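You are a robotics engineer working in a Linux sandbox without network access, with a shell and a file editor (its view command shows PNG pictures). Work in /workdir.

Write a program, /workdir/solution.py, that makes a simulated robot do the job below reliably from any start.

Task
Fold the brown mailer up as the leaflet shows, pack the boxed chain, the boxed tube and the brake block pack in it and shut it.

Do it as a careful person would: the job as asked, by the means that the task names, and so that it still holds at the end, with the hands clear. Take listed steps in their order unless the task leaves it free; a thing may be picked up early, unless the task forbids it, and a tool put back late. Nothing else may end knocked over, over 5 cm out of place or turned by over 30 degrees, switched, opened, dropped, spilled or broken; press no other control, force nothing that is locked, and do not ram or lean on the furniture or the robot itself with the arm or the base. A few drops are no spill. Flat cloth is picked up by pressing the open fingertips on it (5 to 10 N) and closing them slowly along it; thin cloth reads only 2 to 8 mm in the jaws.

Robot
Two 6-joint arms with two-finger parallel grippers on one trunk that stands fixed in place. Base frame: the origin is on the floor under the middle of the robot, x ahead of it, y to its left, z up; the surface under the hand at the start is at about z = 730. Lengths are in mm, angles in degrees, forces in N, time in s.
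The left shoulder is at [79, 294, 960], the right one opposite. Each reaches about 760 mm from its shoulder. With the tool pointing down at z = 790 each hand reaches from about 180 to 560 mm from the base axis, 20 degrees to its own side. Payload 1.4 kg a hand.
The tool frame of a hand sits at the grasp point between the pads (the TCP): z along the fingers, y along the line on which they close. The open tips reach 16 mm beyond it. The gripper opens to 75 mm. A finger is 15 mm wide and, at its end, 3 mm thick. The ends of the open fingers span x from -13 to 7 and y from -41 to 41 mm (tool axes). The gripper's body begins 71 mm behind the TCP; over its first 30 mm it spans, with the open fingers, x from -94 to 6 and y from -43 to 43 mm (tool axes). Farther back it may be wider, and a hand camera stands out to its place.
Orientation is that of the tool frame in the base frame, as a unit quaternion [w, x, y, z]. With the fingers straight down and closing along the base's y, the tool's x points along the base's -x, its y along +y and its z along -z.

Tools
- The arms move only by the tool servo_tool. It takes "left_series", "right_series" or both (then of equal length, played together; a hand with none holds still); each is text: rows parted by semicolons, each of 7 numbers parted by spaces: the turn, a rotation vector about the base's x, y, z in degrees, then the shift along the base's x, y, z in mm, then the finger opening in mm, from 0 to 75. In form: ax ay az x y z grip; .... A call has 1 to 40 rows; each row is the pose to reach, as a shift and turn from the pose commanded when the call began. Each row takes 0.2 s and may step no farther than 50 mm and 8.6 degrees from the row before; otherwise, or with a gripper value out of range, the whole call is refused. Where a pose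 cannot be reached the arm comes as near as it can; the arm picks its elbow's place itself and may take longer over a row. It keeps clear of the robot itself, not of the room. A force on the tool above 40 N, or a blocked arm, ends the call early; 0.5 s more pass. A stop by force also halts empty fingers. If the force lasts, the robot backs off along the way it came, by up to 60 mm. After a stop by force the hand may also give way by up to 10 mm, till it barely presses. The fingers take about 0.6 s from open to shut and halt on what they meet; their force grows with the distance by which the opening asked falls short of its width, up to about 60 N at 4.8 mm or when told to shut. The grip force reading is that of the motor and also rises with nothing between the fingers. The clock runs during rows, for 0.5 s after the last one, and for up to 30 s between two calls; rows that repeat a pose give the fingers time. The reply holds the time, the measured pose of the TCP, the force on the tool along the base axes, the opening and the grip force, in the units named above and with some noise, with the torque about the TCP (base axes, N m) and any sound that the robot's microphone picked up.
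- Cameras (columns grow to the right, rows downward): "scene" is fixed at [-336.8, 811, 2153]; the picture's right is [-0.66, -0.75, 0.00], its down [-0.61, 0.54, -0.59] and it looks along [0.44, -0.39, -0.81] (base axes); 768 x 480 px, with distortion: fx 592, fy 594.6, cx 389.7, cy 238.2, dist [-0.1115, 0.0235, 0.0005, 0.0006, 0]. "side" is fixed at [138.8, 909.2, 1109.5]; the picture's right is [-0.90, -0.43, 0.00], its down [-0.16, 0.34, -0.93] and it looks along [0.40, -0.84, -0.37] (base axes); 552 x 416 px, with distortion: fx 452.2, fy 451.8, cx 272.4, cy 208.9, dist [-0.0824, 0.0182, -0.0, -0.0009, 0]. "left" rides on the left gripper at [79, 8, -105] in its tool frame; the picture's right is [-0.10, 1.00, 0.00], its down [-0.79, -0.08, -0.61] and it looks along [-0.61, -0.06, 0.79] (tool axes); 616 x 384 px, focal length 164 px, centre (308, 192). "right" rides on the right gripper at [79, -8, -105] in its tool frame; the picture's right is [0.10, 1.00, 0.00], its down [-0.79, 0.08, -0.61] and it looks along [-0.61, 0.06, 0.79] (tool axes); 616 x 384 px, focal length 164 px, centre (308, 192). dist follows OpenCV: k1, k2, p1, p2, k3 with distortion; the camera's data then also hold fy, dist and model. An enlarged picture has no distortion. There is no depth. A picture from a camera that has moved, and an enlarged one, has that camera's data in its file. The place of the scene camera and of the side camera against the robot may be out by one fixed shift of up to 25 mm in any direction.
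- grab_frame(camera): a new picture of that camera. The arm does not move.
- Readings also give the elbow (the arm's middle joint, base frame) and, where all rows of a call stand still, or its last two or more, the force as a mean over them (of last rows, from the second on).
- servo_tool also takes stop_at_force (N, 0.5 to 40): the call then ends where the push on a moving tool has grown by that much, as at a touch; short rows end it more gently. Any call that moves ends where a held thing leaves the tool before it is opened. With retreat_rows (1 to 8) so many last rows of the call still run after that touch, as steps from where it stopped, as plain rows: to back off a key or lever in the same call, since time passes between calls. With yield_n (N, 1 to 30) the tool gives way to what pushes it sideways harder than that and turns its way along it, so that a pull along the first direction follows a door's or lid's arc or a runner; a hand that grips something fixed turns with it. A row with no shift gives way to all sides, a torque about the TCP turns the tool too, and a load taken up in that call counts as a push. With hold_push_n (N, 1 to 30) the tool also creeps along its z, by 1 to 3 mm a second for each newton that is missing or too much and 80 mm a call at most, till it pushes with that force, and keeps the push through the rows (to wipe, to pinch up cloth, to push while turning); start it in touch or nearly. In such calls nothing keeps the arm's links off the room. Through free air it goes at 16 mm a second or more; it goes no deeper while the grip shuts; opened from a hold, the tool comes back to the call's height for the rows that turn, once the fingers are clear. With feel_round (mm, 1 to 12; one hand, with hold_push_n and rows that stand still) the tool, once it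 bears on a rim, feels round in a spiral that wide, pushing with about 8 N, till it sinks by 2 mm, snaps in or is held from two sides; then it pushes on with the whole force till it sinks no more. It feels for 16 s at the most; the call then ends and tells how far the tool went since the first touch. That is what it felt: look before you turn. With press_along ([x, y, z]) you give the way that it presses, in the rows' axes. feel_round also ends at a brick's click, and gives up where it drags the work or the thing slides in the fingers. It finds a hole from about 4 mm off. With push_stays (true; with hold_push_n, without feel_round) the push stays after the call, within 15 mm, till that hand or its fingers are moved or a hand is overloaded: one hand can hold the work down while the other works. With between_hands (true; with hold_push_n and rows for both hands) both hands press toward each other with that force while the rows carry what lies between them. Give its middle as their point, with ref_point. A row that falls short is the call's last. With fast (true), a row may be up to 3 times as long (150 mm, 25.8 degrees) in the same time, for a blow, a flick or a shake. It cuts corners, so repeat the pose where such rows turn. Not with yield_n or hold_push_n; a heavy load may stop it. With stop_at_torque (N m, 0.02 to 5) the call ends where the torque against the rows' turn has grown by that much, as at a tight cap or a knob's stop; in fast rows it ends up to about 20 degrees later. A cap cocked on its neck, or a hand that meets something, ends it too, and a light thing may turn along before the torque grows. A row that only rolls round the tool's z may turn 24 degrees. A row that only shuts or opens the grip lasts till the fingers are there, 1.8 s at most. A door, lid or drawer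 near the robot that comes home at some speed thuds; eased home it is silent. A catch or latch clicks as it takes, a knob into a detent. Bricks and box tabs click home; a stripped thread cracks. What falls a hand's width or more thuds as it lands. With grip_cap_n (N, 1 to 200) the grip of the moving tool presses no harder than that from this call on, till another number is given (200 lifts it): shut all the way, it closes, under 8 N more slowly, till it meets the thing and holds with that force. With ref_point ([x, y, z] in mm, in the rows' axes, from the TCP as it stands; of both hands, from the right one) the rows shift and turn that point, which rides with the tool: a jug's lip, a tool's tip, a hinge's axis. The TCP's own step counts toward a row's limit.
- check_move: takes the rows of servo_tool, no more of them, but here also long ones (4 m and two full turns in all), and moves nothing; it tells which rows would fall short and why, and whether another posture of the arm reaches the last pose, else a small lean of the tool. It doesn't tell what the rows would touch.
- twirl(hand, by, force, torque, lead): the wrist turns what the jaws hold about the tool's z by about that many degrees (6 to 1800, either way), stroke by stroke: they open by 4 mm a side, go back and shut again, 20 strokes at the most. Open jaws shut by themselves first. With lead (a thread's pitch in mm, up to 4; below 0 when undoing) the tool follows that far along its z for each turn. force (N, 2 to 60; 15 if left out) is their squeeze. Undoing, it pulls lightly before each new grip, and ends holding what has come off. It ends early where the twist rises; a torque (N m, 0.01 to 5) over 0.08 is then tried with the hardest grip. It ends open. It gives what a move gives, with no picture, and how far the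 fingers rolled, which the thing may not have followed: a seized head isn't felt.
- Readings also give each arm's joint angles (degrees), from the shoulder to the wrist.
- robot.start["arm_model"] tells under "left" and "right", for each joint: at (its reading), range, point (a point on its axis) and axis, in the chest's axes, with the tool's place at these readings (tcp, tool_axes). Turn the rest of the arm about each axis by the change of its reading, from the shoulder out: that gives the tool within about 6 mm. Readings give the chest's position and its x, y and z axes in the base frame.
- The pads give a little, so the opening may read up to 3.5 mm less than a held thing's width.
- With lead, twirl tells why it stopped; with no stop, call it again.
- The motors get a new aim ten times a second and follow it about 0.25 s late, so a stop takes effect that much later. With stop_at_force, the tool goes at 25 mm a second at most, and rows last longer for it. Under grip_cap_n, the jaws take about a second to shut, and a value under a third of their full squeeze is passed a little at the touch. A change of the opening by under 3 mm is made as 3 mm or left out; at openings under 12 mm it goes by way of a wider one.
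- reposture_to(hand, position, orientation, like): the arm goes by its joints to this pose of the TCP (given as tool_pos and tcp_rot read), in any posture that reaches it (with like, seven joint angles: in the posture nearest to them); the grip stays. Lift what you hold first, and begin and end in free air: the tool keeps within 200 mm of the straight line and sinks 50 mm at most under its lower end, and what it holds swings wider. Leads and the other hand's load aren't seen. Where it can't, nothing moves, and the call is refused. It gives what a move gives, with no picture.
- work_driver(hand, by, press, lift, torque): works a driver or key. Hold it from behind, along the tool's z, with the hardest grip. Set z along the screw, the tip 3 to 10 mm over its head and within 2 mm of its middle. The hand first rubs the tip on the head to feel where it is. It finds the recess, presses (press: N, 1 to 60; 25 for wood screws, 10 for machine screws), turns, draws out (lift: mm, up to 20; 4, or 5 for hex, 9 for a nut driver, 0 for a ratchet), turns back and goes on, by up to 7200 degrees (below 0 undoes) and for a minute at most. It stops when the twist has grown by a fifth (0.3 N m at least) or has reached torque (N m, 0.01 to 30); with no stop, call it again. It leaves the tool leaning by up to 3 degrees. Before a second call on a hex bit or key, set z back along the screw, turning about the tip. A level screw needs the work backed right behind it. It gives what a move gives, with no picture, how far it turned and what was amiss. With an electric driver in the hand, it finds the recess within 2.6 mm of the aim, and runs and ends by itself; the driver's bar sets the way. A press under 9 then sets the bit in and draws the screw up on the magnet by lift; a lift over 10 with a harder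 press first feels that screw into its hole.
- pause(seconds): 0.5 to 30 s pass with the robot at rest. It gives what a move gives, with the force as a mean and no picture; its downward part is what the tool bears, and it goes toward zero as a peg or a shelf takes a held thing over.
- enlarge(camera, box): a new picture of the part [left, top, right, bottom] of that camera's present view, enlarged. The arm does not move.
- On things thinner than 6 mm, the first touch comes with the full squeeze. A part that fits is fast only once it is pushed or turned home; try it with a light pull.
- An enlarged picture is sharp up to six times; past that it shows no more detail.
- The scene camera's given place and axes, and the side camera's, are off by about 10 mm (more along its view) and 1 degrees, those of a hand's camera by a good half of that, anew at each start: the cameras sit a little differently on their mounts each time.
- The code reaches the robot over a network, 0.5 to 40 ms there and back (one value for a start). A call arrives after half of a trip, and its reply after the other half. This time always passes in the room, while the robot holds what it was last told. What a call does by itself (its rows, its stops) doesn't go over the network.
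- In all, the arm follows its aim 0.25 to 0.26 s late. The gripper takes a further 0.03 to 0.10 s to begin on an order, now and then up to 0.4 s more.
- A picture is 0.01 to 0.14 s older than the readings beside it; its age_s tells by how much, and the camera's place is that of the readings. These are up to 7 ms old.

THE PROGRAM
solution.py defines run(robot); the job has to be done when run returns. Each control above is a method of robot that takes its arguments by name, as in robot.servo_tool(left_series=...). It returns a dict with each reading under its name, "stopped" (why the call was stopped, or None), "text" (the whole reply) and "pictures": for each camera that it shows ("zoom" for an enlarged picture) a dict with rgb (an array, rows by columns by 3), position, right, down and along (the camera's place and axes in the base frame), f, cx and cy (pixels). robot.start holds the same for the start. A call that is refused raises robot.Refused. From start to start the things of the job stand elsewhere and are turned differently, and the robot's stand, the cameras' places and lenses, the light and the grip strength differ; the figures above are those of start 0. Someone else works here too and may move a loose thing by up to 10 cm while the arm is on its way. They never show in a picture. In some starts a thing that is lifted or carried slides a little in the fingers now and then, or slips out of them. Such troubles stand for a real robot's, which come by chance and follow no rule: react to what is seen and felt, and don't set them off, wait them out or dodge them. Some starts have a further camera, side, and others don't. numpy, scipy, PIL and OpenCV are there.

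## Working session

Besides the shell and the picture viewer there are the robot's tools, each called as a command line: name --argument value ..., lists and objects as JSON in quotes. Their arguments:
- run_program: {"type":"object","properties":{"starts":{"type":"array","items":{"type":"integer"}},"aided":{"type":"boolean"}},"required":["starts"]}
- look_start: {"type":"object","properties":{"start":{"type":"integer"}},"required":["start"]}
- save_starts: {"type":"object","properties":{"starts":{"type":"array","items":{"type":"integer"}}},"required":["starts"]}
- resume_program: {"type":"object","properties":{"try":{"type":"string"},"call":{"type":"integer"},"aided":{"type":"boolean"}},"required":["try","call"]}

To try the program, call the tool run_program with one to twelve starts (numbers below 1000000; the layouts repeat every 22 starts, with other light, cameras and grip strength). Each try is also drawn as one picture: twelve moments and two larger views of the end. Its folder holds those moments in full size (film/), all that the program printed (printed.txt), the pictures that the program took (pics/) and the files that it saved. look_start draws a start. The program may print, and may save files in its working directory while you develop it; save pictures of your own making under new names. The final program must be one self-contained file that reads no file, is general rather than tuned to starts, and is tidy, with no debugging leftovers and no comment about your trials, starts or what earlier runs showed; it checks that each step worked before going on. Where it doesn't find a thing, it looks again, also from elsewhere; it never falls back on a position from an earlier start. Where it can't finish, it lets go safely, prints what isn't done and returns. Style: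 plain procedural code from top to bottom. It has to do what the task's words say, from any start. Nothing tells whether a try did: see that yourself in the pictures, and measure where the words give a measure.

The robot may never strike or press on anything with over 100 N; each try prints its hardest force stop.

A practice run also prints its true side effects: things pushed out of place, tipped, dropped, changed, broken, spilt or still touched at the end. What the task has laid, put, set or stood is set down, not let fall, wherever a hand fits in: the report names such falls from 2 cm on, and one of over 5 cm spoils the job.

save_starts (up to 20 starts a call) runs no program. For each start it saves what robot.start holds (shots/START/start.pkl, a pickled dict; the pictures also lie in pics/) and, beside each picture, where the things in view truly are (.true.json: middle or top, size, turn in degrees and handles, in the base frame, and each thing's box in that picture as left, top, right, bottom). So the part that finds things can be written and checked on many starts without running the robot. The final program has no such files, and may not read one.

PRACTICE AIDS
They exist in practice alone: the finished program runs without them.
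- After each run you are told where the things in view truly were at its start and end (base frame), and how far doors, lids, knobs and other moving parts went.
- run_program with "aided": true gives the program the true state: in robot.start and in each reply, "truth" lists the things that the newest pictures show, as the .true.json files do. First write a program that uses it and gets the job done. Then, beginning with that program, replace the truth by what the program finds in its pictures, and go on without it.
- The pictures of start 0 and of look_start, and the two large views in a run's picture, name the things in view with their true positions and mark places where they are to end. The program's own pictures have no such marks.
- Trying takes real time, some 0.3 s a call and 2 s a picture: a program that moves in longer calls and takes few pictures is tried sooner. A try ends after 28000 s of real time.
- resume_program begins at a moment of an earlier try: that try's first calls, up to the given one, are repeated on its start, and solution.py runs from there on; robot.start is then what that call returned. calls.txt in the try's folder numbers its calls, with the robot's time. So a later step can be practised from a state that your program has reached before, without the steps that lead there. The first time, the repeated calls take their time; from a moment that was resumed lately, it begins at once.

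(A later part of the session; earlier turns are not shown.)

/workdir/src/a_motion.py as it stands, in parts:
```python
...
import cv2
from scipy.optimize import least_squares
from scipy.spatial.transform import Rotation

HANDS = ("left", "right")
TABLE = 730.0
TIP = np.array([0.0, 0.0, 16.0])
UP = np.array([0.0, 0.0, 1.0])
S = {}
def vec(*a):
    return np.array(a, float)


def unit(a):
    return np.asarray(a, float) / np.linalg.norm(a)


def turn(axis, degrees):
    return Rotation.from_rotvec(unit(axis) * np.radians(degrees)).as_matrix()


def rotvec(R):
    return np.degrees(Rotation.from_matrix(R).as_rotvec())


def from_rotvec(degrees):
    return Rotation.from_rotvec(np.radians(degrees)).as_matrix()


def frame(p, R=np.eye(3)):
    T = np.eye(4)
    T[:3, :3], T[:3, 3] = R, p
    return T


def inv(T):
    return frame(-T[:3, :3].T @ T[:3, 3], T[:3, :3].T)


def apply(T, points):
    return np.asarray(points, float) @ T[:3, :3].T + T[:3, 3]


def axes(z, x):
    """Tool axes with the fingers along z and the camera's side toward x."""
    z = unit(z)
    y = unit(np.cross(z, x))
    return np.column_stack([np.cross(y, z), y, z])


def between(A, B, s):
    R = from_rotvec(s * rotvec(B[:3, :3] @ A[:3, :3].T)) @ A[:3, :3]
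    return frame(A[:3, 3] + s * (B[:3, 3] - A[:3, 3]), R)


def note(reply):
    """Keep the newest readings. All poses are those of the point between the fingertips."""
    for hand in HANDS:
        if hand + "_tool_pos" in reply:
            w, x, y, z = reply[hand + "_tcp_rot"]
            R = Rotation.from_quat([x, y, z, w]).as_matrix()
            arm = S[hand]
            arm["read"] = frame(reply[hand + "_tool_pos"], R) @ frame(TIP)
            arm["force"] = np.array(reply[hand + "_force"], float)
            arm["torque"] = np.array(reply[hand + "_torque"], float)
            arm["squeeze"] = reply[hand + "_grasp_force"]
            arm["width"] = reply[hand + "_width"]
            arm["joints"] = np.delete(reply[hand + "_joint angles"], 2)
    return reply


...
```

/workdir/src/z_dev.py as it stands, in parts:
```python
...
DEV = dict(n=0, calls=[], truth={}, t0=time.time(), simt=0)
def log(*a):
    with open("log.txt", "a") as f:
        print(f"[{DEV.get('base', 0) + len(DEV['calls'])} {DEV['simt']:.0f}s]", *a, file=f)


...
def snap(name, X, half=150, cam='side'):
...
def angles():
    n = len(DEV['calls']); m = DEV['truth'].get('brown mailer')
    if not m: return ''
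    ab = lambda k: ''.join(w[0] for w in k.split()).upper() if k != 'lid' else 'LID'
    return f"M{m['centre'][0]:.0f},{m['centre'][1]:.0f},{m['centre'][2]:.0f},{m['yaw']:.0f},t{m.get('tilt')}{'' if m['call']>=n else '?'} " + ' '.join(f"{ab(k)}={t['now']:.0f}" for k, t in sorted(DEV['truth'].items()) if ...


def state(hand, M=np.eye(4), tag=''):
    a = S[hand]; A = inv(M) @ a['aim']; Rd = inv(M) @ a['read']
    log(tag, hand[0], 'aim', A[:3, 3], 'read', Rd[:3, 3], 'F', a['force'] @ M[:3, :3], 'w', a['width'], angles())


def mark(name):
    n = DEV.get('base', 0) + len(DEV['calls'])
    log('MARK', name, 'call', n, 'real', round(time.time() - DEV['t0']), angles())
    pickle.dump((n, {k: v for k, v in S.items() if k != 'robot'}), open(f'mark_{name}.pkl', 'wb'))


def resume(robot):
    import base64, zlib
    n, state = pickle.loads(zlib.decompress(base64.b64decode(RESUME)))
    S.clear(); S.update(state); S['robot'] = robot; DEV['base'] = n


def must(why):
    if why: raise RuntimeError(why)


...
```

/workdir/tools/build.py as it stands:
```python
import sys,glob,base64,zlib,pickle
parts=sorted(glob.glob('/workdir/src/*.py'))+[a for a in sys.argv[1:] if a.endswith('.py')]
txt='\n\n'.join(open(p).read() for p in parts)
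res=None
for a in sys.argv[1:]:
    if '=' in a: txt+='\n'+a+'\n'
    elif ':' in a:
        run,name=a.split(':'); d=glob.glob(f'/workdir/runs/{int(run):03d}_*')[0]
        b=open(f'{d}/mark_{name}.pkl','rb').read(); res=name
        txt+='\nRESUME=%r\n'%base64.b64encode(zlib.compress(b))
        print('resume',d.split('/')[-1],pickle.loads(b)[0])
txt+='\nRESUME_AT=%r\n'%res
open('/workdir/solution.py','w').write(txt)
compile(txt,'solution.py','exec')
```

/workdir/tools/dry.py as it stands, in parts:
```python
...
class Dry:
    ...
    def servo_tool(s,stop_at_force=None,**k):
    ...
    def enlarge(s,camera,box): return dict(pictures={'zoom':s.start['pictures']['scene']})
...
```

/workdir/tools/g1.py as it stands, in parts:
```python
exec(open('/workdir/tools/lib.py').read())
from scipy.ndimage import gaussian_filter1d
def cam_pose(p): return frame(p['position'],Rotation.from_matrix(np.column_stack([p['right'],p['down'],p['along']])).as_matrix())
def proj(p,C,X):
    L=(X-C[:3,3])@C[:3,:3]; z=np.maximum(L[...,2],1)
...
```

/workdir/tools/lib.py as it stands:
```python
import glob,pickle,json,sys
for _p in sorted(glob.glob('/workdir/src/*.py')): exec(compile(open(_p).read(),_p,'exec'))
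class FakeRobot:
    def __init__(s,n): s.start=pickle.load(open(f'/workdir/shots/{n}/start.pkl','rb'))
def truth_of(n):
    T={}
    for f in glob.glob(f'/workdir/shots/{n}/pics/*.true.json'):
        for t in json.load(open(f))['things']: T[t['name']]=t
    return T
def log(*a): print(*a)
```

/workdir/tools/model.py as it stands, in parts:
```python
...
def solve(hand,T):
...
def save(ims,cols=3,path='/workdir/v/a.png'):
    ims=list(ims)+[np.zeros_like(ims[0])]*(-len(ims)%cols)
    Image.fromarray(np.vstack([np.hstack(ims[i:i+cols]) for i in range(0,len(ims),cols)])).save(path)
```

```bash
cd /workdir && mkdir -p old && cp -r src exp old/
python3 - <<'E'
s=open('src/a_motion.py').read()
head=s[:s.index('def note(')].replace("from scipy.optimize import least_squares\n","from scipy.ndimage import gaussian_filter1d\nfrom scipy.optimize import least_squares\n")
head+='''def sin(degrees):
    return np.sin(np.radians(degrees))


def cos(degrees):
    return np.cos(np.radians(degrees))
'''
open('src/a_base.py','w').write(head)
E
rm src/a_motion.py src/b_kin.py
cat > src/b_arm.py <<'E'
# ---------------------------------------------------------------- the arms
# Every pose is that of the point between the fingertips. S["x"] holds all that is estimated from pictures:
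# each arm's errors (6 joints, 6 of the camera's mount, 3 of its foot), the mailer's place and its folds.
PART = {"left": slice(0, 15), "right": slice(15, 30), "box": slice(30, 33), "folds": slice(33, 49),
        "play": slice(49, 55)}
STIFFNESS = np.array([300.0, 300.0, 300.0, 12.0, 11.0, 10.0])


def arm_chain(model, chest):
    keep = [0, 1, 3, 4, 5, 6]
    chain = {key: np.array(model[key], float)[keep] for key in ("at", "range", "point", "axis")}
    chain["point"] = chain["point"] + chest
    R = Rotation.from_matrix(np.array(model["tool_axes"], float).T).as_matrix()
    chain["tip"] = frame(np.array(model["tcp"]) + chest, R) @ frame(TIP)
    chain["cross"] = [np.cross(np.eye(3), unit(a)) for a in chain["axis"]]
    return chain


def forward(chain, q):
    """The fingertips' pose at joint angles q, with each joint's point and axis."""
    R, p = np.eye(3), np.zeros(3)
    points, directions = [], []
    for K, point, axis, a in zip(chain["cross"], chain["point"], chain["axis"], np.radians(q - chain["at"])):
        points.append(R @ point + p)
        directions.append(R @ axis)
        R = R @ (np.eye(3) + np.sin(a) * K + (1 - np.cos(a)) * K @ K)
        p = points[-1] - R @ point
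    return frame(p, R) @ chain["tip"], np.array(points), np.array(directions)


def inverse(chain, goal, q):
    """Joint angles near q for a pose, and whether they reach it."""
    q = np.array(q, float)
    for _ in range(40):
        T, points, directions = forward(chain, q)
        error = np.r_[goal[:3, 3] - T[:3, 3], 200 * np.radians(rotvec(goal[:3, :3] @ T[:3, :3].T))]
        if np.linalg.norm(error) < 0.02:
            return q, True
        J = np.vstack([np.cross(directions, T[:3, 3] - points).T, 200 * directions.T])
        step = np.degrees(np.linalg.solve(J.T @ J + 60 * np.eye(6), J.T @ error))
        q += step * min(1.0, 25 / np.abs(step).max())
    return q, False


def real(hand, q, x=None):
    """Where the fingertips truly are when the motors read q."""
    error = (S["x"] if x is None else x)[PART[hand]]
    return frame(error[12:]) @ forward(S[hand]["chain"], q + error[:6])[0]


def motors(hand, T, q):
    """Motor angles near q for a true pose, and the degrees left to the nearest joint end (below 0: out of reach)."""
    chain, error = S[hand]["chain"], S["x"][PART[hand]]
    q, reached = inverse(chain, frame(-error[12:]) @ T, q + error[:6])
    q = q - error[:6]
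    room = min(np.min(q - chain["range"][:, 0]), np.min(chain["range"][:, 1] - q), 162 - q[2], q[2] - 32)
    return q, room if reached else -99.0


def pushing(hand, T, force):
    """The pose to aim at so that the soft joints leave the fingertips at T, exerting this force."""
    q, _ = motors(hand, T, S[hand]["joints"])
    tip, points, directions = forward(S[hand]["chain"], q + S["x"][PART[hand]][:6])
    torque = np.cross(directions, tip[:3, 3] - points) @ force / 1000
    return real(hand, q + np.degrees(torque / STIFFNESS))


def note(reply):
    """Keep the newest readings."""
    for hand in HANDS:
        if hand + "_tool_pos" in reply:
            w, x, y, z = reply[hand + "_tcp_rot"]
            told = frame(reply[hand + "_tool_pos"], Rotation.from_quat([x, y, z, w]).as_matrix()) @ frame(TIP)
            arm = S[hand]
            arm["joints"] = inverse(arm["chain"], told, np.delete(reply[hand + "_joint angles"], 2))[0]
            arm["force"] = np.array(reply[hand + "_force"], float)
            arm["squeeze"] = reply[hand + "_grasp_force"]
            arm["width"] = reply[hand + "_width"]
    return reply


def pose(hand):
    return real(hand, S[hand]["joints"])


def aim(hand):
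    return real(hand, S[hand]["sent"])


def begin(robot):
    arm = [2.5] * 6 + [5.0] * 3 + [0.5] * 3 + [5.0, 5.0, 3.0]
    S.clear()
    S.update(robot=robot, x=np.zeros(55), doubt=np.diag(np.r_[arm, arm, np.zeros(25)] ** 2))
    for hand in HANDS:
        S[hand] = {"chain": arm_chain(robot.start["arm_model"][hand], np.array(robot.start["chest position"]))}
    note(robot.start)
    for hand in HANDS:
        S[hand].update(sent=S[hand]["joints"], grip=S[hand]["width"])


def play(rows, **options):
    """Send rows of (pose, opening) for one hand or both; tells why the arm stopped, if it did."""
    count = len(next(iter(rows.values())))
    for first in range(0, count, 40):
        series, ends = {}, {}
        for hand, poses in rows.items():
            chain, q = S[hand]["chain"], S[hand]["sent"]
            start = forward(chain, q)[0] @ frame(-TIP)
            lines = []
            for T, grip in poses[first:first + 40]:
                q, room = motors(hand, T, q)
                if room < 0:
                    return f"the {hand} hand does not reach {T[:3, 3].round()}"
                tcp = forward(chain, q)[0] @ frame(-TIP)
                numbers = [*rotvec(tcp[:3, :3] @ start[:3, :3].T), *(tcp[:3, 3] - start[:3, 3]), grip]
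                lines.append(" ".join(f"{n:.3f}" for n in numbers))
            series[hand + "_series"], ends[hand] = ";".join(lines), (q, grip)
        reply = note(S["robot"].servo_tool(**series, **options))
        why = reply["stopped"] or next((reply[key] for key in reply if "out of reach" in key), None)
        for hand, (q, grip) in ends.items():
            S[hand].update(sent=S[hand]["joints"] if why else q, grip=grip)
        if why:
            return why
    return None


def rows_through(hand, poses, speed, grip=None, rest=0):
    grip = S[hand]["grip"] if grip is None else grip
    rows, A = [], aim(hand)
    for B in poses:
        way = np.linalg.norm(B[:3, 3] - A[:3, 3]) / (0.2 * speed)
        swing = np.linalg.norm(rotvec(B[:3, :3] @ A[:3, :3].T)) / np.clip(speed / 15, 2.0, 7.8)
        n = max(1, int(np.ceil(max(way, swing) - 1e-6)))
        rows += [(between(A, B, (i + 1) / n), grip) for i in range(n)]
        A = B
    return rows + [(A, grip)] * rest


def move(hand, poses, speed=150, grip=None, rest=0, **options):
    why = play({hand: rows_through(hand, poses, speed, grip, rest)}, **options)
    if why:
        raise RuntimeError(why)


def place(hand, poses, **options):
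    """Move, and make up for what the joints' friction leaves of the way."""
    move(hand, poses, rest=3, **options)
    move(hand, [poses[-1] @ inv(pose(hand)) @ aim(hand)], rest=1)
E
cat > src/c_blank.py <<'E'
# ---------------------------------------------------------------- the mailer's shape
# Flat coordinates: u along its length, v toward the lid, and the card's middle at height 0.
HALF_CARD = 1.5


def cut_pattern():
    """Each panel's parent, a point on its crease, the way it leads from there, and its outline."""
    def both(half):
        return half + [(-u, v) for u, v in half[::-1]]
    panels = {
        "base": (None, (0, 0), (0, 1), both([(98.3, -59), (98.3, 59)])),
        "front wall": ("base", (0, -59), (0, -1), both([(95, -59), (95, -120.5)])),
        "back wall": ("base", (0, 59), (0, 1), both([(95, 59), (95, 120)])),
        "lid": ("back wall", (0, 120), (0, 1), both([(87.4, 120), (87.4, 234.3)])),
        "tuck flap": ("lid", (0, 234.3), (0, 1), both([(82.3, 234.3), (82.3, 268), (75.5, 282), (62, 288.5)]))}
    ear = [(95, 62), (146.5, 62), (150, 65.5), (150, 102), (126, 116), (95, 118)]
    wing = [(87.4, 122.5), (97, 124), (108, 131), (120, 143.5), (139, 172), (139, 210), (87.4, 227)]
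    for side, s in (("left", -1), ("right", 1)):
        for name, parent, crease, outline in (
                ("front ear", "front wall", 95, [(u, -v) for u, v in ear]),
                ("back ear", "back wall", 95, ear),
                ("outer wall", "base", 98.3, [(98.3, -60), (159.3, -60.5), (159.3, 60.5), (98.3, 60)]),
                ("wall top", side + " outer wall", 159.3, [(159.3, -56), (166, -56), (166, 56), (159.3, 56)]),
                ("inner wall", side + " wall top", 166, [(166, -56), (225.3, -53.5), (225.3, 53.5), (166, 56)]),
                ("lid wing", "lid", 87.4, wing)):
            panels[f"{side} {name}"] = (parent, (s * crease, 0), (s, 0), [(s * u, v) for u, v in outline])
    return {name: (parent, vec(*point, 0), vec(*way, 0), np.array(outline, float))
            for name, (parent, point, way, outline) in panels.items()}


PANELS = cut_pattern()
FOLDS = list(PANELS)[1:]
EDGE, CREASE, SLOT = range(3)


def blank_lines():
    """Short pieces of every cut edge, crease and slot: panel, kind, both ends and the way out of the panel."""
    lines = []

    def add(panel, kind, a, b, out, heights=(HALF_CARD, -HALF_CARD)):
        count = max(1, round(np.linalg.norm(b - a) / 28))
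        for i in range(count):
            for z in heights:
                ends = [vec(*(a + (b - a) * (i + s) / count), z) for s in (0.08, 0.92)]
                lines.append((panel, kind, ends, vec(*out[:2], 0)))

    for i, (name, (parent, point, way, outline)) in enumerate(PANELS.items()):
        for a, b in zip(outline, np.roll(outline, -1, 0)):
            creases = [other for other, (above, p, w, _) in PANELS.items() if above and name in (other, above)
                       and abs((a - p[:2]) @ w[:2]) + abs((b - p[:2]) @ w[:2]) < 0.1]
            out = unit([b[1] - a[1], a[0] - b[0]])
            if name in creases:
                add(i, CREASE, a, b, way)
            elif not creases and np.linalg.norm(b - a) > 14:
                add(i, EDGE, a, b, out * np.sign(out @ (a - outline.mean(0))))
    for u in (-92, 92):
        for v in (-31, 31):
            add(0, SLOT, vec(u, v - 11), vec(u, v + 11), vec(1, 0), [HALF_CARD])
            for end in (-12.5, 12.5):
                add(0, EDGE, vec(u - 1.5, v + end), vec(u + 1.5, v + end), vec(0, -np.sign(end)), [HALF_CARD])
    return [np.array(column) for column in zip(*lines)]


LINE_PANEL, LINE_KIND, LINE_ENDS, LINE_OUT = blank_lines()


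def box_frame(x=None):
    """The middle of the mailer's base, on the table."""
    px, py, yaw = (S["x"] if x is None else x)[PART["box"]]
    return frame([px, py, TABLE], turn(UP, yaw))


def fold(name):
    return S["x"][PART["folds"]][FOLDS.index(name)]


def hinge(name, degrees):
    _, point, way, _ = PANELS[name]
    return frame(point, turn(np.cross(way, UP), degrees)) @ frame(-point)


def panel_frames(x=None):
    """For each panel, the transform that takes its flat coordinates to where it is."""
    x = S["x"] if x is None else x
    frames = {"base": box_frame(x) @ frame(HALF_CARD * UP)}
    for name, degrees in zip(FOLDS, x[PART["folds"]]):
        frames[name] = frames[PANELS[name][0]] @ hinge(name, degrees)
    return frames


def expect(what, value, spread):
    """Start the estimate of a fold, or of the mailer's place, afresh; with no value, from where it was."""
    where = np.arange(55)[PART[what]] if what in PART else [PART["folds"].start + FOLDS.index(what)]
    if value is not None:
        S["x"][where] = value
    S["doubt"][where, :] = 0
    S["doubt"][:, where] = 0
    S["doubt"][where, where] = np.square(spread)


def hidden(points, eye, frames):
    """Which of the points lie behind a panel, seen from the eye."""
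    behind = np.zeros(len(points), bool)
    for name, F in frames.items():
        outline, local, source = PANELS[name][3], apply(inv(F), points), apply(inv(F), eye)
        crosses = local[:, 2] * source[2] < 0
        share = local[:, 2:] / np.where(crosses, local[:, 2] - source[2], 1)[:, None]
        hit = (local + share * (source - local))[:, None, :2] - outline
        side = np.roll(outline, -1, 0) - outline
        area = side[:, 0] * hit[..., 1] - side[:, 1] * hit[..., 0]
        behind |= crosses & ((area > 0).all(1) | (area < 0).all(1))
    return behind
E
cat > src/d_see.py <<'E'
# ---------------------------------------------------------------- seeing with the hands' cameras
WIDE = [98, 0, 518, 262]
APEX = vec(6.0, 1.2, 0.0)


def told_camera(picture):
    R = np.column_stack([picture["right"], picture["down"], picture["along"]])
    return frame(picture["position"], Rotation.from_matrix(R).as_matrix())


def photo(hand, box=WIDE):
    picture = dict(S["robot"].enlarge(camera=hand, box=box)["pictures"]["zoom"])
    q = S[hand]["joints"]
    picture.update(hand=hand, joints=q, width=S[hand]["width"],
                   mount=inv(forward(S[hand]["chain"], q)[0]) @ told_camera(picture))
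    return picture


def mount(picture, x):
    error = x[PART[picture["hand"]]]
    return frame(error[6:9]) @ picture["mount"] @ frame(0, from_rotvec(error[9:12]))


def camera(picture, x=None):
    x = S["x"] if x is None else x
    slack = x[PART["play"]]
    return real(picture["hand"], picture["joints"], x) @ frame(slack[:3], from_rotvec(slack[3:])) @ mount(picture, x)


def project(picture, C, points):
    local = apply(inv(C), points)
    ray = local[..., :2] / np.maximum(local[..., 2:], 1.0)
    k = picture.get("dist", [0, 0])
    r2 = np.minimum((ray ** 2).sum(-1, keepdims=True), 1.5)
    focal = vec(picture["f"], picture.get("fy", picture["f"]))
    return ray * (1 + k[0] * r2 + k[1] * r2 ** 2) * focal + [picture["cx"] - 0.5, picture["cy"] - 0.5]


def sample(image, pixels):
    grid = pixels.astype(np.float32).reshape(-1, pixels.shape[-2], 2)
    values = cv2.remap(image, grid[..., 0], grid[..., 1], cv2.INTER_LINEAR, borderValue=[np.nan] * 4)
    return values.reshape(pixels.shape[:-1] + image.shape[2:])


def root(doubt):
    """Columns that span the doubt, each one standard deviation long."""
    size, ways = np.linalg.eigh(doubt)
    return ways[:, size > 1e-6] * np.sqrt(size[size > 1e-6])


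def see_fingertips(hand):
    """Learn how the camera sits on its mount from where the open fingers' ends show."""
    picture = photo(hand, [231, 125, 385, 221])
    red = cv2.GaussianBlur(picture["rgb"][..., 0], (0, 0), 0.8)
    dark = (red < (np.percentile(red[-60:], 10) + np.median(red[:200])) / 2).astype(np.uint8)
    _, labels, stats, _ = cv2.connectedComponentsWithStats(cv2.morphologyEx(dark, cv2.MORPH_OPEN, np.ones((7, 7))))
    tips = np.array([(APEX + [0, picture["width"] / 2, 0]) * [1, s, 1] for s in (-1, 1)])
    expected = project(picture, mount(picture, S["x"]), tips)
    across = unit(expected[1] - expected[0])
    seen = []
    for label in 1 + np.argsort(-stats[1:, cv2.CC_STAT_AREA])[:2]:
        pixels = np.argwhere(labels == label)[:, ::-1]
        height = pixels @ [across[1], -across[0]]
        end = pixels[height > height.max() - 5].mean(0)
        seen.append(end + 2.5 * vec(across[1], -across[0]))
    if len(seen) < 2:
        return False
    seen = np.array(sorted(seen, key=lambda p: p[0]))
    L = root(S["doubt"])
    fit = least_squares(lambda z: np.r_[(project(picture, mount(picture, S["x"] + L @ z), tips) - seen).ravel(), z],
                        np.zeros(L.shape[1]))
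    if fit.cost > 12:
        return False
    S.update(x=S["x"] + L @ fit.x, doubt=L @ np.linalg.inv(fit.jac.T @ fit.jac) @ L.T)
    return True


def card_image(picture):
    """Brightness and redness, as logarithms; blank where a wide patch is neither card nor wood."""
    logs = np.log(picture["rgb"].astype(np.float32) + 4)
    r, g, b = np.moveaxis(cv2.blur(logs, (3, 3)), 2, 0)
    brown = (r - b > 0.2) & (r - b < 1.15) & (r - g > 0.02) & (r - g < 0.55)
    brown &= g > np.median(g[brown]) - 0.95 if brown.any() else False
    other = cv2.morphologyEx((~brown).astype(np.uint8), cv2.MORPH_OPEN, np.ones((9, 9)))
    image = np.dstack([logs[..., 1], 3 * (r - g)])
    image[cv2.dilate(other, np.ones((7, 7))) > 0] = np.nan
    return image


def finger_shadow(picture, x):
    """Where the hand's own fingers stand in its picture."""
    covered = np.zeros(picture["rgb"].shape[:2], np.uint8)
    for s in (-1, 1):
        corners = [(px, s * (picture["width"] / 2 + py), pz) for pz, back, thick in ((2, -8, 5), (-45, -47, 17))
                   for px in (7, back) for py in (-1.5, thick)]
        pixels = project(picture, mount(picture, x), np.array(corners))
        cv2.fillConvexPoly(covered, cv2.convexHull(pixels.round().astype(np.int32)), 1)
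    return covered > 0


def line_points(x, flat):
    F = np.array(list(panel_frames(x).values()))[LINE_PANEL]
    return np.einsum("nij,n...j->n...i", F[:, :3, :3], flat) + F[:, None, :3, 3]


def line_peaks(picture, image, x, reach):
    """For each line in view, the likeliest places across it (pixels from where x has it) and how clear they are."""
    C, middle = camera(picture, x), LINE_ENDS.mean(1, keepdims=True)
    points = line_points(x, np.concatenate([LINE_ENDS, middle, middle + LINE_OUT[:, None]], 1))
    pixels = project(picture, C, points)
    along = pixels[:, 1] - pixels[:, 0]
    length = np.linalg.norm(along, axis=1)
    normal = along[:, ::-1] * [1, -1] / np.maximum(length, 1e-6)[:, None]
    depth = apply(inv(C), points[:, 2])[:, 2]
    bent = np.abs(np.r_[0, x[PART["folds"]]])[LINE_PANEL] > 25
    band = (LINE_KIND == SLOT) | (LINE_KIND == CREASE) & ~bent
    scale = np.where(band, np.abs(((pixels[:, 3] - pixels[:, 2]) * normal).sum(1)), picture["f"] / np.maximum(depth, 1))
    covered = hidden(points[:, :2].reshape(-1, 3), C[:3, 3], panel_frames(x)).reshape(-1, 2).any(1)
    double = band & (np.abs(middle[:, 0, 0]) > 150)
    use = np.flatnonzero(~covered & ~double & (depth > 40) & (scale > 0.3) & (length > 2)
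                         & ~np.isnan(sample(image, pixels[:, :3])).any((1, 2)))
    if len(use) < 8:
        return None
    band, scale = band[use], scale[use]
    step = np.where(band, 0.6 * scale, 0.6)
    offsets = step[:, None] * np.arange(-reach - 10, reach + 11)
    grid = (pixels[use, 0, None, None] + np.linspace(0, 1, 16)[:, None, None] * along[use, None, None]
            + offsets[:, None, :, None] * normal[use, None, None])
    profile = sample(image, grid).mean(1)
    ridge = gaussian_filter1d(profile[..., 0] - np.nanmean(profile[..., 0], 1, keepdims=True), 3.5, 1, order=2, truncate=3.5)
    edge = np.linalg.norm(gaussian_filter1d(profile, 1.3, 1, order=1, truncate=3), axis=-1)
    response = np.nan_to_num(np.where(band[:, None], ridge / 0.0012, edge / 0.012))
    response[LINE_KIND[use] == SLOT] /= 4
    before, here, after = response[:, :-2], response[:, 1:-1], response[:, 2:]
    peaks = np.where((here > before) & (here >= after) & (here > 0) & (before * after != 0), here, 0)
    places = offsets[:, 1:-1] + step[:, None] * 0.5 * (before - after) / np.minimum(before - 2 * here + after, -1e-6)
    best = np.argsort(-peaks, 1)[:, :6]
    clear = np.take_along_axis(peaks, best, 1) ** 3
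    noise = np.hypot(0.4, scale * np.where((LINE_KIND[use] == CREASE) & ~band, 1.3, 0.45))
    return use, normal[use], np.take_along_axis(places, best, 1).clip(-999, 999), clear / (1 + clear), noise


def best_match(A, z0, places, clear, noise, tries, blur):
    """The parameters that put the most lines on peaks; lines move by A per unit of the parameters."""
    z = z0 + np.random.default_rng(0).normal(size=(tries, len(z0))) * np.linspace(0, 1.3, tries)[:, None]
    sway = np.linalg.norm(A, axis=1)
    for share in [*np.geomspace(blur, 0.02, 12), 0, 0, 0]:
        spread = np.hypot(noise, share * sway)
        miss = places - ((z - z0) @ A.T)[..., None]
        like = clear * np.exp(-0.5 * (miss / spread[:, None]) ** 2)
        total = like.sum(-1) + 1e-12
        weight = total / (total + 0.1) / spread ** 2
        goal = (like * places).sum(-1) / total + A @ z0
        normal = A.T * weight[:, None] @ A + np.eye(len(z0))
        z = np.linalg.solve(normal, ((weight * goal) @ A)[..., None])[..., 0]
    best = np.argmax(np.log(total + 0.1).sum(1) - 0.5 * (z ** 2).sum(1))
    return z[best], normal[best], total[best] / (total[best] + 0.1)


def fit_mailer(picture):
    """Bring the estimates into line with a picture; tells how well each line in view matched (None: no fit)."""
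    expect("play", 0, [0.8, 0.8, 0.6, 0.25, 0.25, 0.2])
    image = card_image(picture)
    image[finger_shadow(picture, S["x"])] = np.nan
    L = root(S["doubt"])
    z = np.zeros(L.shape[1])

    def middles(x):
        return project(picture, camera(picture, x), line_points(x, LINE_ENDS.mean(1, keepdims=True))[:, 0])

    for reach, tries, blur in ((55, 120, 0.4), (20, 1, 0.1), (8, 1, 0.03)):
        x = S["x"] + L @ z
        found = line_peaks(picture, image, x, reach)
        if found is None:
            return None
        use, normal, places, clear, noise = found
        now = middles(x)
        A = np.array([((middles(x + 0.01 * column) - now)[use] * normal).sum(1) / 0.01 for column in L.T]).T
        z, sure, matched = best_match(A, z, places, clear, noise, tries, blur)
    match = np.full(len(LINE_KIND), np.nan)
    match[use] = matched
    S["tried"] = (S["x"] + L @ z, match)
    if matched.sum() < 12 or matched.mean() < 0.4:
        return None
    S.update(x=S["x"] + L @ z, doubt=L @ np.linalg.inv(sure) @ L.T)
    return match
E
python3 - <<'E'
s=open('/workdir/src/z_dev.py').read()
s=s.replace("a = S[hand]; A = inv(M) @ a['aim']; Rd = inv(M) @ a['read']","a = S[hand]; A = inv(M) @ aim(hand); Rd = inv(M) @ pose(hand)")
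s=s.replace("def must(why):",'''def overlay(picture, x=None, match=None):
    x = S['x'] if x is None else x
    im = picture['rgb'].astype(np.float32); im = np.clip(im * 150 / np.median(im[:200, :, 0]), 0, 255).astype(np.uint8)
    P = project(picture, camera(picture, x), line_points(x, LINE_ENDS))
    for i, p in enumerate(P):
        m = 1 if match is None else match[i]
        if np.isnan(m) or abs(p).max() > 3000: continue
        a, b = p[0] * .75 + p[1] * .25, p[0] * .25 + p[1] * .75
        cv2.line(im, tuple((a * 16).round().astype(int).tolist()), tuple((b * 16).round().astype(int).tolist()), (0, 255, 255) if m > .5 else (255, 0, 0), 1, cv2.LINE_AA, 4)
    return im


def must(why):''')
open('/workdir/src/z_dev.py','w').write(s)
E
cat > tools/g3.py <<'E'
exec(open('/workdir/tools/lib.py').read())
import time
np.set_printoptions(precision=1); ims=[]
for run,n in (('033_start0',0),('033_start12',12)):
    begin(FakeRobot(n)); O=pickle.load(open(f'runs/{run}/shots.pkl','rb')); M=O[0]['M']
    expect('box',[M[0,3]+12,M[1,3]-10,np.degrees(np.arctan2(M[1,0],M[0,0]))+2],[15,15,2.5])
    def mk(o):
        p=dict(o['pic']); q=inverse(S['left']['chain'],o['read'],o['q'])[0]; p.update(hand='left',joints=q,width=o['w'],mount=inv(o['read'])@told_camera(p)); return p
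    photo=lambda *a:mk(O[8]); print(see_fingertips('left'),S['x'][6:12])
    for i,o in enumerate(O[:24]):
        t=time.time(); p=mk(o); m=fit_mailer(p); x,mm=S['tried']
        if i%2==0 or m is None: print(i,m is not None,f'{np.nansum(mm):.0f}/{(~np.isnan(mm)).sum()}',x[:15],x[30:33],x[49:],round(time.time()-t,2))
        if i in (0,1,9): ims.append(overlay(p,x,mm))
Image.fromarray(np.vstack([np.hstack(ims[i:i+3]) for i in (0,3)])).save('v/a.png')
E
python3 tools/g3.py 2>&1 | grep -v Warn
```

```text
True [-5.1 -4.1 -1.  -0.1 -0.1 -0.2]
0 True 84/109 [-0.5  0.1 -0.7  1.4 -2.8  1.4 -5.4 -4.  -1.2 -0.  -0.1 -0.2  1.5 -0.5  0.6] [405.  264.7 -60.1] [-0. -0. -0.  0.  0. -0.] 0.33
2 True 23/30 [-0.6  0.1 -0.7  1.3 -2.9  1.3 -5.4 -4.  -1.2 -0.  -0.1 -0.2  1.5 -0.5  0.6] [405.7 264.1 -60.1] [ 0.4  0.7  0.  -0.1  0.  -0.1] 0.27
4 True 57/71 [-0.8 -0.2  0.1  0.8 -2.9  0.9 -5.2 -4.  -1.1 -0.1 -0.1 -0.2  1.6 -0.6  1.9] [404.8 265.7 -60.2] [ 0.5 -1.  -0.  -0.  -0.1  0.1] 0.31
6 True 59/75 [-0.9 -0.2  0.3  0.5 -3.   0.7 -5.2 -4.  -1.1 -0.1 -0.1 -0.2  1.5 -0.7  2.9] [405.1 266.3 -60.2] [ 0.3  0.2  0.   0.1 -0.   0.1] 0.31
8 False 31/42 [-0.9 -0.1  0.4  0.5 -3.   0.8 -5.1 -4.  -1.1 -0.1 -0.1 -0.2  1.5 -0.7  3.2] [405.  266.3 -60.2] [ 0.3  0.1 -0.   0.   0.1 -0. ] 0.02
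10 True 70/88 [-1.1 -0.5  0.8  0.5 -2.7  0.1 -5.1 -3.4 -1.2 -0.1 -0.4 -0.3  1.7 -1.   2.3] [403.7 268.7 -60.6] [0.5 0.1 0.3 0.  0.  0.3] 0.33
12 True 69/88 [-1.2 -0.5  0.7  0.4 -2.7  0.3 -5.1 -3.3 -1.5 -0.1 -0.4 -0.3  1.6 -1.   2.4] [404.  268.8 -60.4] [-1.1  1.1 -0.2 -0.1 -0.1  0. ] 0.32
14 True 75/96 [-1.  -0.4  0.7  0.4 -2.7  0.2 -5.1 -3.2 -1.5 -0.1 -0.4 -0.3  1.6 -0.9  2.3] [404.2 267.9 -60.7] [-0.4  0.4 -0.   0.  -0.2 -0.3] 0.34
16 True 63/83 [-0.8 -0.5  0.9  0.4 -2.9  0.5 -4.3 -3.1 -1.5 -0.4 -0.4 -0.3  1.8 -0.6  2.2] [402.5 266.  -60.6] [ 0.6  0.1  0.7  0.3 -0.3  0.1] 0.28
18 True 73/95 [-0.8 -0.4  0.8  0.4 -2.9  0.4 -4.3 -3.1 -1.7 -0.3 -0.4 -0.3  1.8 -0.6  2.2] [402.9 265.8 -60.7] [-0.8  0.   0.1  0.  -0.1 -0.1] 0.35
20 True 62/73 [-1.   0.1  0.2  0.5 -2.9  0.6 -4.2 -3.2 -2.  -0.3 -0.4 -0.3  1.5 -0.7  2.4] [405.  266.6 -60.4] [-0.6 -1.5  0.7  0.3  0.2 -0.2] 0.29
22 True 72/91 [-1.1  0.1  0.1  0.6 -2.9  0.5 -4.2 -3.2 -2.  -0.3 -0.4 -0.3  1.5 -0.8  2.1] [405.3 267.  -60.4] [-0.9  0.7 -0.4 -0.1 -0.3  0.1] 0.31
True [ 7.3  3.2 -3.4  0.2 -0.   0.7]
0 True 91/123 [ 1.1 -0.2 -1.  -3.   2.7  1.1  7.7  2.9 -3.2  0.   0.1  0.7 -0.6 -1.2 -0.6] [ 369.7  158.1 -101.9] [ 0. -0.  0. -0. -0. -0.] 0.34
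2 True 50/62 [ 1.1 -0.2 -1.  -3.   2.8  1.2  7.7  2.9 -3.2  0.   0.1  0.7 -0.6 -1.2 -0.6] [ 369.9  158.2 -101.9] [-0.1 -0.1 -0.  -0.   0.1 -0. ] 0.27
4 True 63/83 [ 1.  -0.7  0.6 -4.1  2.7  0.9  7.9  3.  -3.2 -0.1  0.1  0.7 -0.4 -1.4  2.8] [ 368.1  159.5 -102.1] [ 0.2  0.1 -0.2 -0.   0.   0.1] 0.3
6 True 69/88 [ 1.  -0.8  0.8 -4.3  2.6  0.8  7.9  3.  -3.2 -0.1  0.1  0.7 -0.3 -1.3  3.4] [ 367.8  159.  -102.2] [-0.1  0.7 -0.2  0.1  0.   0.1] 0.3
8 False 4/8 [ 1.  -0.6  0.6 -4.3  2.6  0.8  7.9  3.  -3.2 -0.1  0.1  0.7 -0.4 -1.3  3.4] [ 368.4  158.7 -102.2] [-0.1 -0.  -0.1 -0.  -0.   0. ] 0.21
10 True 71/87 [ 1.  -0.3  0.2 -4.3  2.6  0.8  7.9  2.9 -3.4 -0.   0.1  0.7 -0.5 -1.2  4.2] [ 369.8  158.  -102.1] [ 0.  -0.3 -0.5 -0.  -0.1 -0.1] 0.29
12 True 77/95 [ 0.8 -0.2  0.2 -4.3  2.6  0.4  7.9  3.2 -3.1 -0.1 -0.   0.8 -0.6 -1.4  4.6] [ 370.3  159.3 -102.4] [-0.6  0.1 -0.2  0.1  0.   0. ] 0.34
14 True 76/98 [ 0.5 -0.3  0.2 -4.4  2.7 -0.   7.8  3.3 -3.5  0.  -0.   0.7 -0.7 -1.5  4.3] [ 370.9  160.9 -102.5] [-0.1  1.1  0.2 -0.2  0.4 -0.3] 0.34
16 True 69/87 [ 0.5 -0.2  0.4 -4.5  2.7  0.1  8.1  3.6 -4.1  0.1 -0.1  0.7 -0.6 -1.5  4.3] [ 370.2  160.8 -102.6] [ 1.   0.6 -0.6 -0.1  0.1  0.1] 0.33
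18 True 75/94 [ 0.6 -0.1  0.2 -4.5  2.7  0.1  8.2  3.7 -4.3  0.1 -0.2  0.8 -0.7 -1.4  4.4] [ 370.7  160.  -102.7] [-0.8 -1.7  0.6  0.3  0.1 -0. ] 0.28
20 True 67/91 [ 0.4 -0.   0.1 -4.5  2.7 -0.1  8.2  3.6 -4.3  0.1 -0.2  0.8 -0.7 -1.5  4.3] [ 371.3  160.6 -102.7] [-0.6  0.1 -0.4 -0.2 -0.3 -0. ] 0.34
22 True 87/115 [ 0.2 -0.   0.1 -4.4  2.6 -0.2  8.3  3.6 -4.3  0.  -0.2  0.9 -0.8 -1.6  4.2] [ 371.6  161.3 -102.8] [ 0.4 -0.3 -0.3  0.1 -0.1  0.2] 0.36
```

View /workdir/v/a.png

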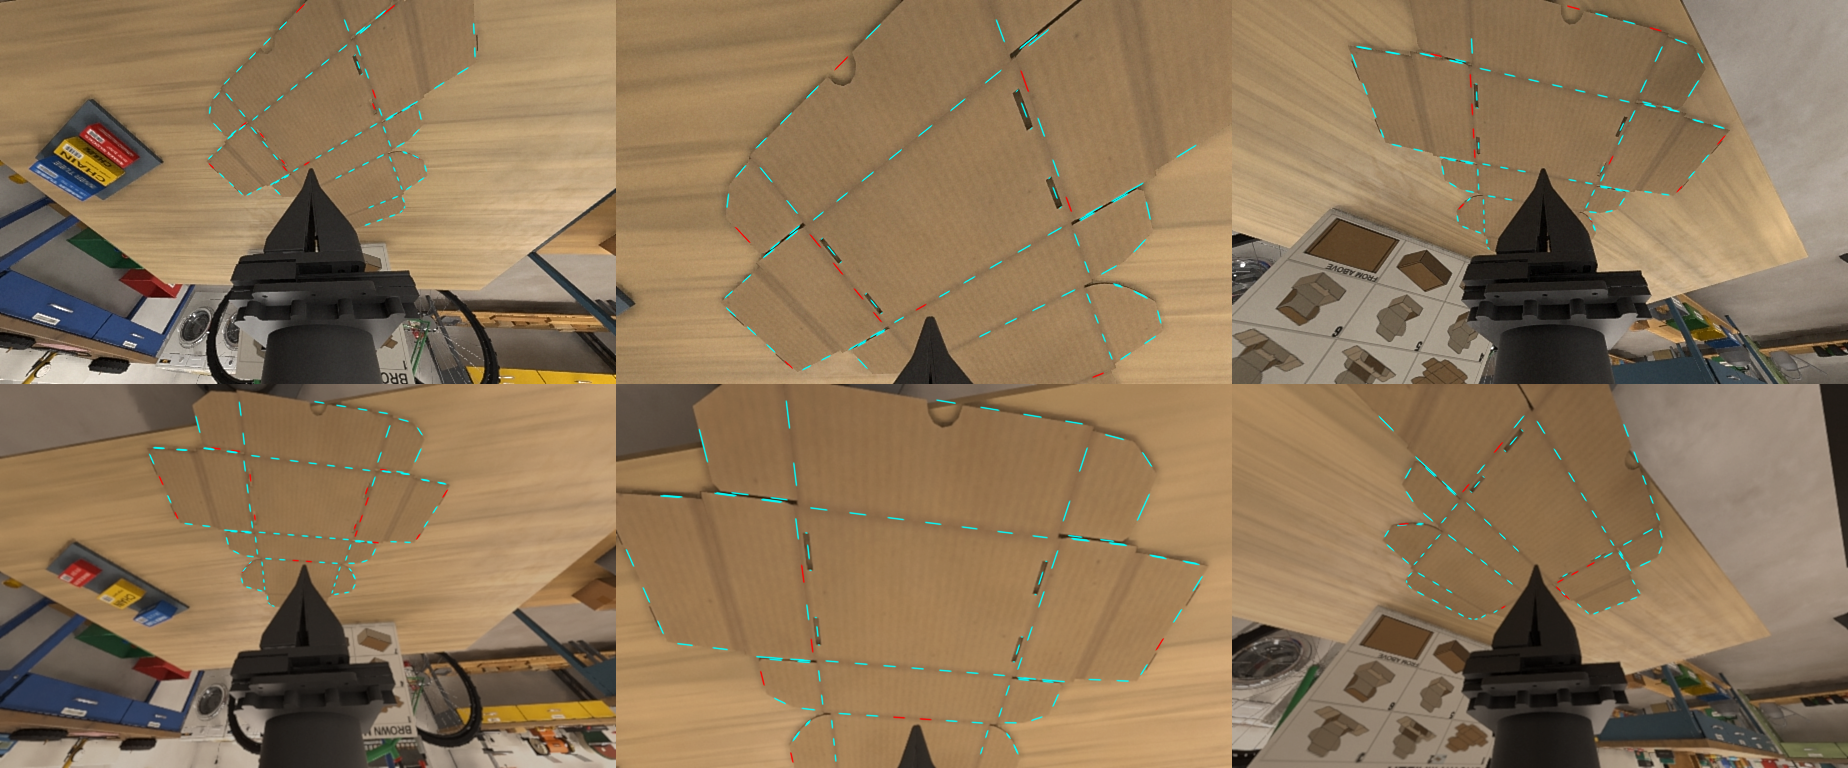

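```bash
cd /workdir && sed -i 's/APEX = vec(6.0, 1.2, 0.0)/APEX = vec(6.0, 2.0, 0.0)/' src/d_see.py && rm exp/* && cat > exp/common.py <<'E'
sn,cs=sin,cos
L='left'
def keep_pic(name,p):
    x,m=S.get('tried',(S['x'],None))
    Image.fromarray(overlay(p,x,m)).save(f"s{DEV['n']:02d}_{name}.png"); DEV['n']+=1
def see(hand=L,name=None,box=WIDE):
    p=photo(hand,box); x0,d0=S['x'].copy(),S['doubt'].copy(); m=fit_mailer(p); x,mm=S['tried']
    DEV['k']=DEV.get('k',0)+1
    pickle.dump(dict(p=p,x=x0,doubt=d0,truth=DEV['truth'],chain=S[hand]['chain'],call=len(DEV['calls'])),open(f"look{DEV['k']:03d}.pkl",'wb'))
    log('see',name,m is not None,f'{np.nansum(mm):.0f}/{(~np.isnan(mm)).sum()}',x[30:33],'play',x[49:52],{n:round(a) for n,a in zip(FOLDS,x[33:49]) if abs(a)>1},'|',angles())
    if name: keep_pic(name,p)
    return m
def handsnap(hand, name, box=(208,110,408,235)):
    z = S['robot'].enlarge(camera=hand, box=list(box))
    Image.fromarray(z['pictures']['zoom']['rgb']).save(f"s{DEV['n']:02d}_{name}.png"); DEV['n'] += 1
def st(t,h=L):
    M=box_frame(); T=inv(M)@pose(h); w=S[h]['width']
    log(t,h[0],apply(T,[0,-w/2,0]),apply(T,[0,w/2,0]),'z',np.degrees(np.arcsin(T[:2,2])),'F',S[h]['force']@M[:3,:3],'w',w,'g',S[h]['squeeze'],angles())
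def side(name,p=(0,0,30),half=150,cam='side'): snap(name,apply(box_frame(),p),half,cam)
DOWN=axes(-UP,[-1,0,0])
def rebegin(robot):
    resume(robot); note(robot.start)
def true_fold(n): return DEV['truth'][n]['now']
E
cat > exp/e10.py <<'E'
def main(robot):
    begin(robot)
    m=DEV['truth']['brown mailer']; expect('box',[m['centre'][0]+9,m['centre'][1]-9,m['yaw']+2],[15,15,3])
    c=box_frame()[:3,3]
    move(L,[frame(c+[0,0,150],DOWN)],rest=2,grip=75); log(see_fingertips(L)); see(L,'a')
    move(L,[frame(c+[0,0,80],turn([0,1,0],-15)@turn(UP,40)@DOWN)],rest=2); log(see_fingertips(L)); see()
    G=frame([390,300,TABLE],turn(UP,-90)); K=frame([0,0,3],axes(-UP,[0,-1,0]))
    for i in range(2):
        M=box_frame()
        place(L,[frame(20*UP)@M@K,frame(3*UP)@M@K]); st('above')
        if i==0:
            for z in (1,0,-1,-2,-3): move(L,[frame(z*UP)@M@K]); st(z)
        move(L,[pushing(L,M@K,-9*UP)],speed=40,rest=1); st('press')
        d=G[:3,3]-M[:3,3]
        move(L,[pushing(L,between(M,G,s)@K,-9*UP+2*unit(d)) for s in np.linspace(.1,1,10)],speed=60,rest=2); st('dragged')
        move(L,[frame(10*UP)@pose(L),frame(90*UP)@G@K],rest=2)
        expect('box',[390,300,-90],[10,10,4]); see(L,'b')
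    c=box_frame()[:3,3]
    for a,b,r,dx,dy in ((0,0,80,0,-40),(0,35,0,0,-40),(0,0,-80,0,40),(0,-35,0,0,40),(35,0,0,80,0),(0,0,0,0,0)):
        move(L,[frame(c+[dx,dy,80],turn([0,1,0],-a)@turn([1,0,0],b)@turn(UP,r)@DOWN)],rest=3); see(); log(S['x'][:15])
    mark('ready')
E
python3 tools/build.py exp/common.py exp/e10.py
```

```text
(no output)
```

run_program --starts '[0]' --aided true

```text
start 0: the program ran to its end; ended at 21 s after 20 calls; force stops 0; side effects: spares mailer is still touched; picture: runs/034_start0/film.png
truly, at the start (base frame, mm): brown mailer middle [407.0, 270.0, 731.0], turned -61.0 degrees; boxed chain middle [454.0, -181.0, 749.0], turned -156.0 degrees; brown mailer inside top [410.0, 272.0, 733.0], turned -61.0 degrees; boxed tube middle [486.0, -257.0, 755.0], turned -159.0 degrees; brake block pack middle [424.0, -111.0, 748.0], turned -157.0 degrees; brown mailer front wall middle [329.0, 226.0, 731.0], turned to 0.0 degrees (shut 90.0, open 0.0); brown mailer right front ear middle [389.0, 121.0, 731.0], turned to -0.0 degrees (shut 90.0, open 0.0); bicycle spares board middle [455.0, -183.0, 734.0], turned -157.0 degrees; brown mailer right outer wall middle [470.0, 157.0, 731.0], turned to -0.0 degrees (shut 90.0, open 0.0); brown mailer left front ear middle [271.0, 333.0, 731.0], turned to -0.0 degrees (shut 90.0, open 0.0); brown mailer right wall top middle [486.0, 127.0, 731.0], turned to 0.0 degrees (shut 90.0, open 0.0); brown mailer back wall middle [485.0, 313.0, 731.0], turned to -0.0 degrees (shut 90.0, open 0.0); brown mailer right inner wall middle [502.0, 98.0, 731.0], turned to 0.0 degrees (shut 90.0, open 0.0); brown mailer left outer wall middle [344.0, 382.0, 731.0], turned to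 -0.0 degrees (shut 90.0, open 0.0); brown mailer right back ear middle [543.0, 207.0, 731.0], turned to 0.0 degrees (shut 90.0, open 0.0); brown mailer left wall top middle [328.0, 412.0, 731.0], turned to 0.0 degrees (shut 90.0, open 0.0)
truly, at the end (base frame, mm): brown mailer middle [404.0, 295.0, 731.0], turned -64.0 degrees; boxed chain middle [454.0, -181.0, 749.0], turned -156.0 degrees; brown mailer inside top [408.0, 297.0, 733.0], turned -64.0 degrees; boxed tube middle [486.0, -257.0, 755.0], turned -159.0 degrees; brake block pack middle [424.0, -111.0, 748.0], turned -157.0 degrees; brown mailer front wall middle [324.0, 256.0, 732.0], turned to 0.0 degrees (shut 90.0, open 0.0); brown mailer back wall middle [485.0, 334.0, 731.0], turned to -0.0 degrees (shut 90.0, open 0.0); brown mailer left outer wall middle [347.0, 411.0, 732.0], turned to 0.0 degrees (shut 90.0, open 0.0); brown mailer left front ear middle [272.0, 365.0, 732.0], turned to 0.0 degrees (shut 90.0, open 0.0); brown mailer right outer wall middle [461.0, 179.0, 732.0], turned to 0.0 degrees (shut 90.0, open 0.0); brown mailer left back ear middle [430.0, 443.0, 732.0], turned to 0.0 degrees (shut 90.0, open 0.0); brown mailer left wall top middle [332.0, 441.0, 732.0], turned to 0.0 degrees (shut 90.0, open 0.0); brown mailer right front ear middle [378.0, 147.0, 732.0], turned to 0.0 degrees (shut 90.0, open 0.0); brown mailer right back ear middle [537.0, 225.0, 732.0], turned to 0.0 degrees (shut 90.0, open 0.0); brown mailer right wall top middle [476.0, 149.0, 732.0], turned to -0.0 degrees (shut 90.0, open 0.0); brown mailer lid middle [563.0, 373.0, 731.0], turned to 0.0 degrees (shut 90.0, open 0.0)
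truly, parts that move: brown mailer front wall turns from 90 (shut) to 0 (open) degrees: 0 at the start, 0 to 0 on the way, 0 at the end; brown mailer right front ear turns from 90 (shut) to 0 (open) degrees: -0 at the start, -0 to -0 on the way, 0 at the end; brown mailer right outer wall turns from 90 (shut) to 0 (open) degrees: -0 at the start, -0 to -0 on the way, 0 at the end; brown mailer left front ear turns from 90 (shut) to 0 (open) degrees: -0 at the start, -0 to -0 on the way, 0 at the end; brown mailer right wall top turns from 90 (shut) to 0 (open) degrees: 0 at the start, 0 to 0 on the way, -0 at the end; brown mailer back wall turns from 90 (shut) to 0 (open) degrees: -0 at the start, -0 to -0 on the way, -0 at the end; brown mailer right inner wall turns from 90 (shut) to 0 (open) degrees: 0 at the start, 0 to 0 on the way, 0 at the end; brown mailer left outer wall turns from 90 (shut) to 0 (open) degrees: -0 at the start, -0 to -0 on the way, 0 at the end
solution.py:19: RuntimeWarning: invalid value encountered in divide
  return np.asarray(a, float) / np.linalg.norm(a)
  r = _umath_linalg.det(a, signature=signature)
```

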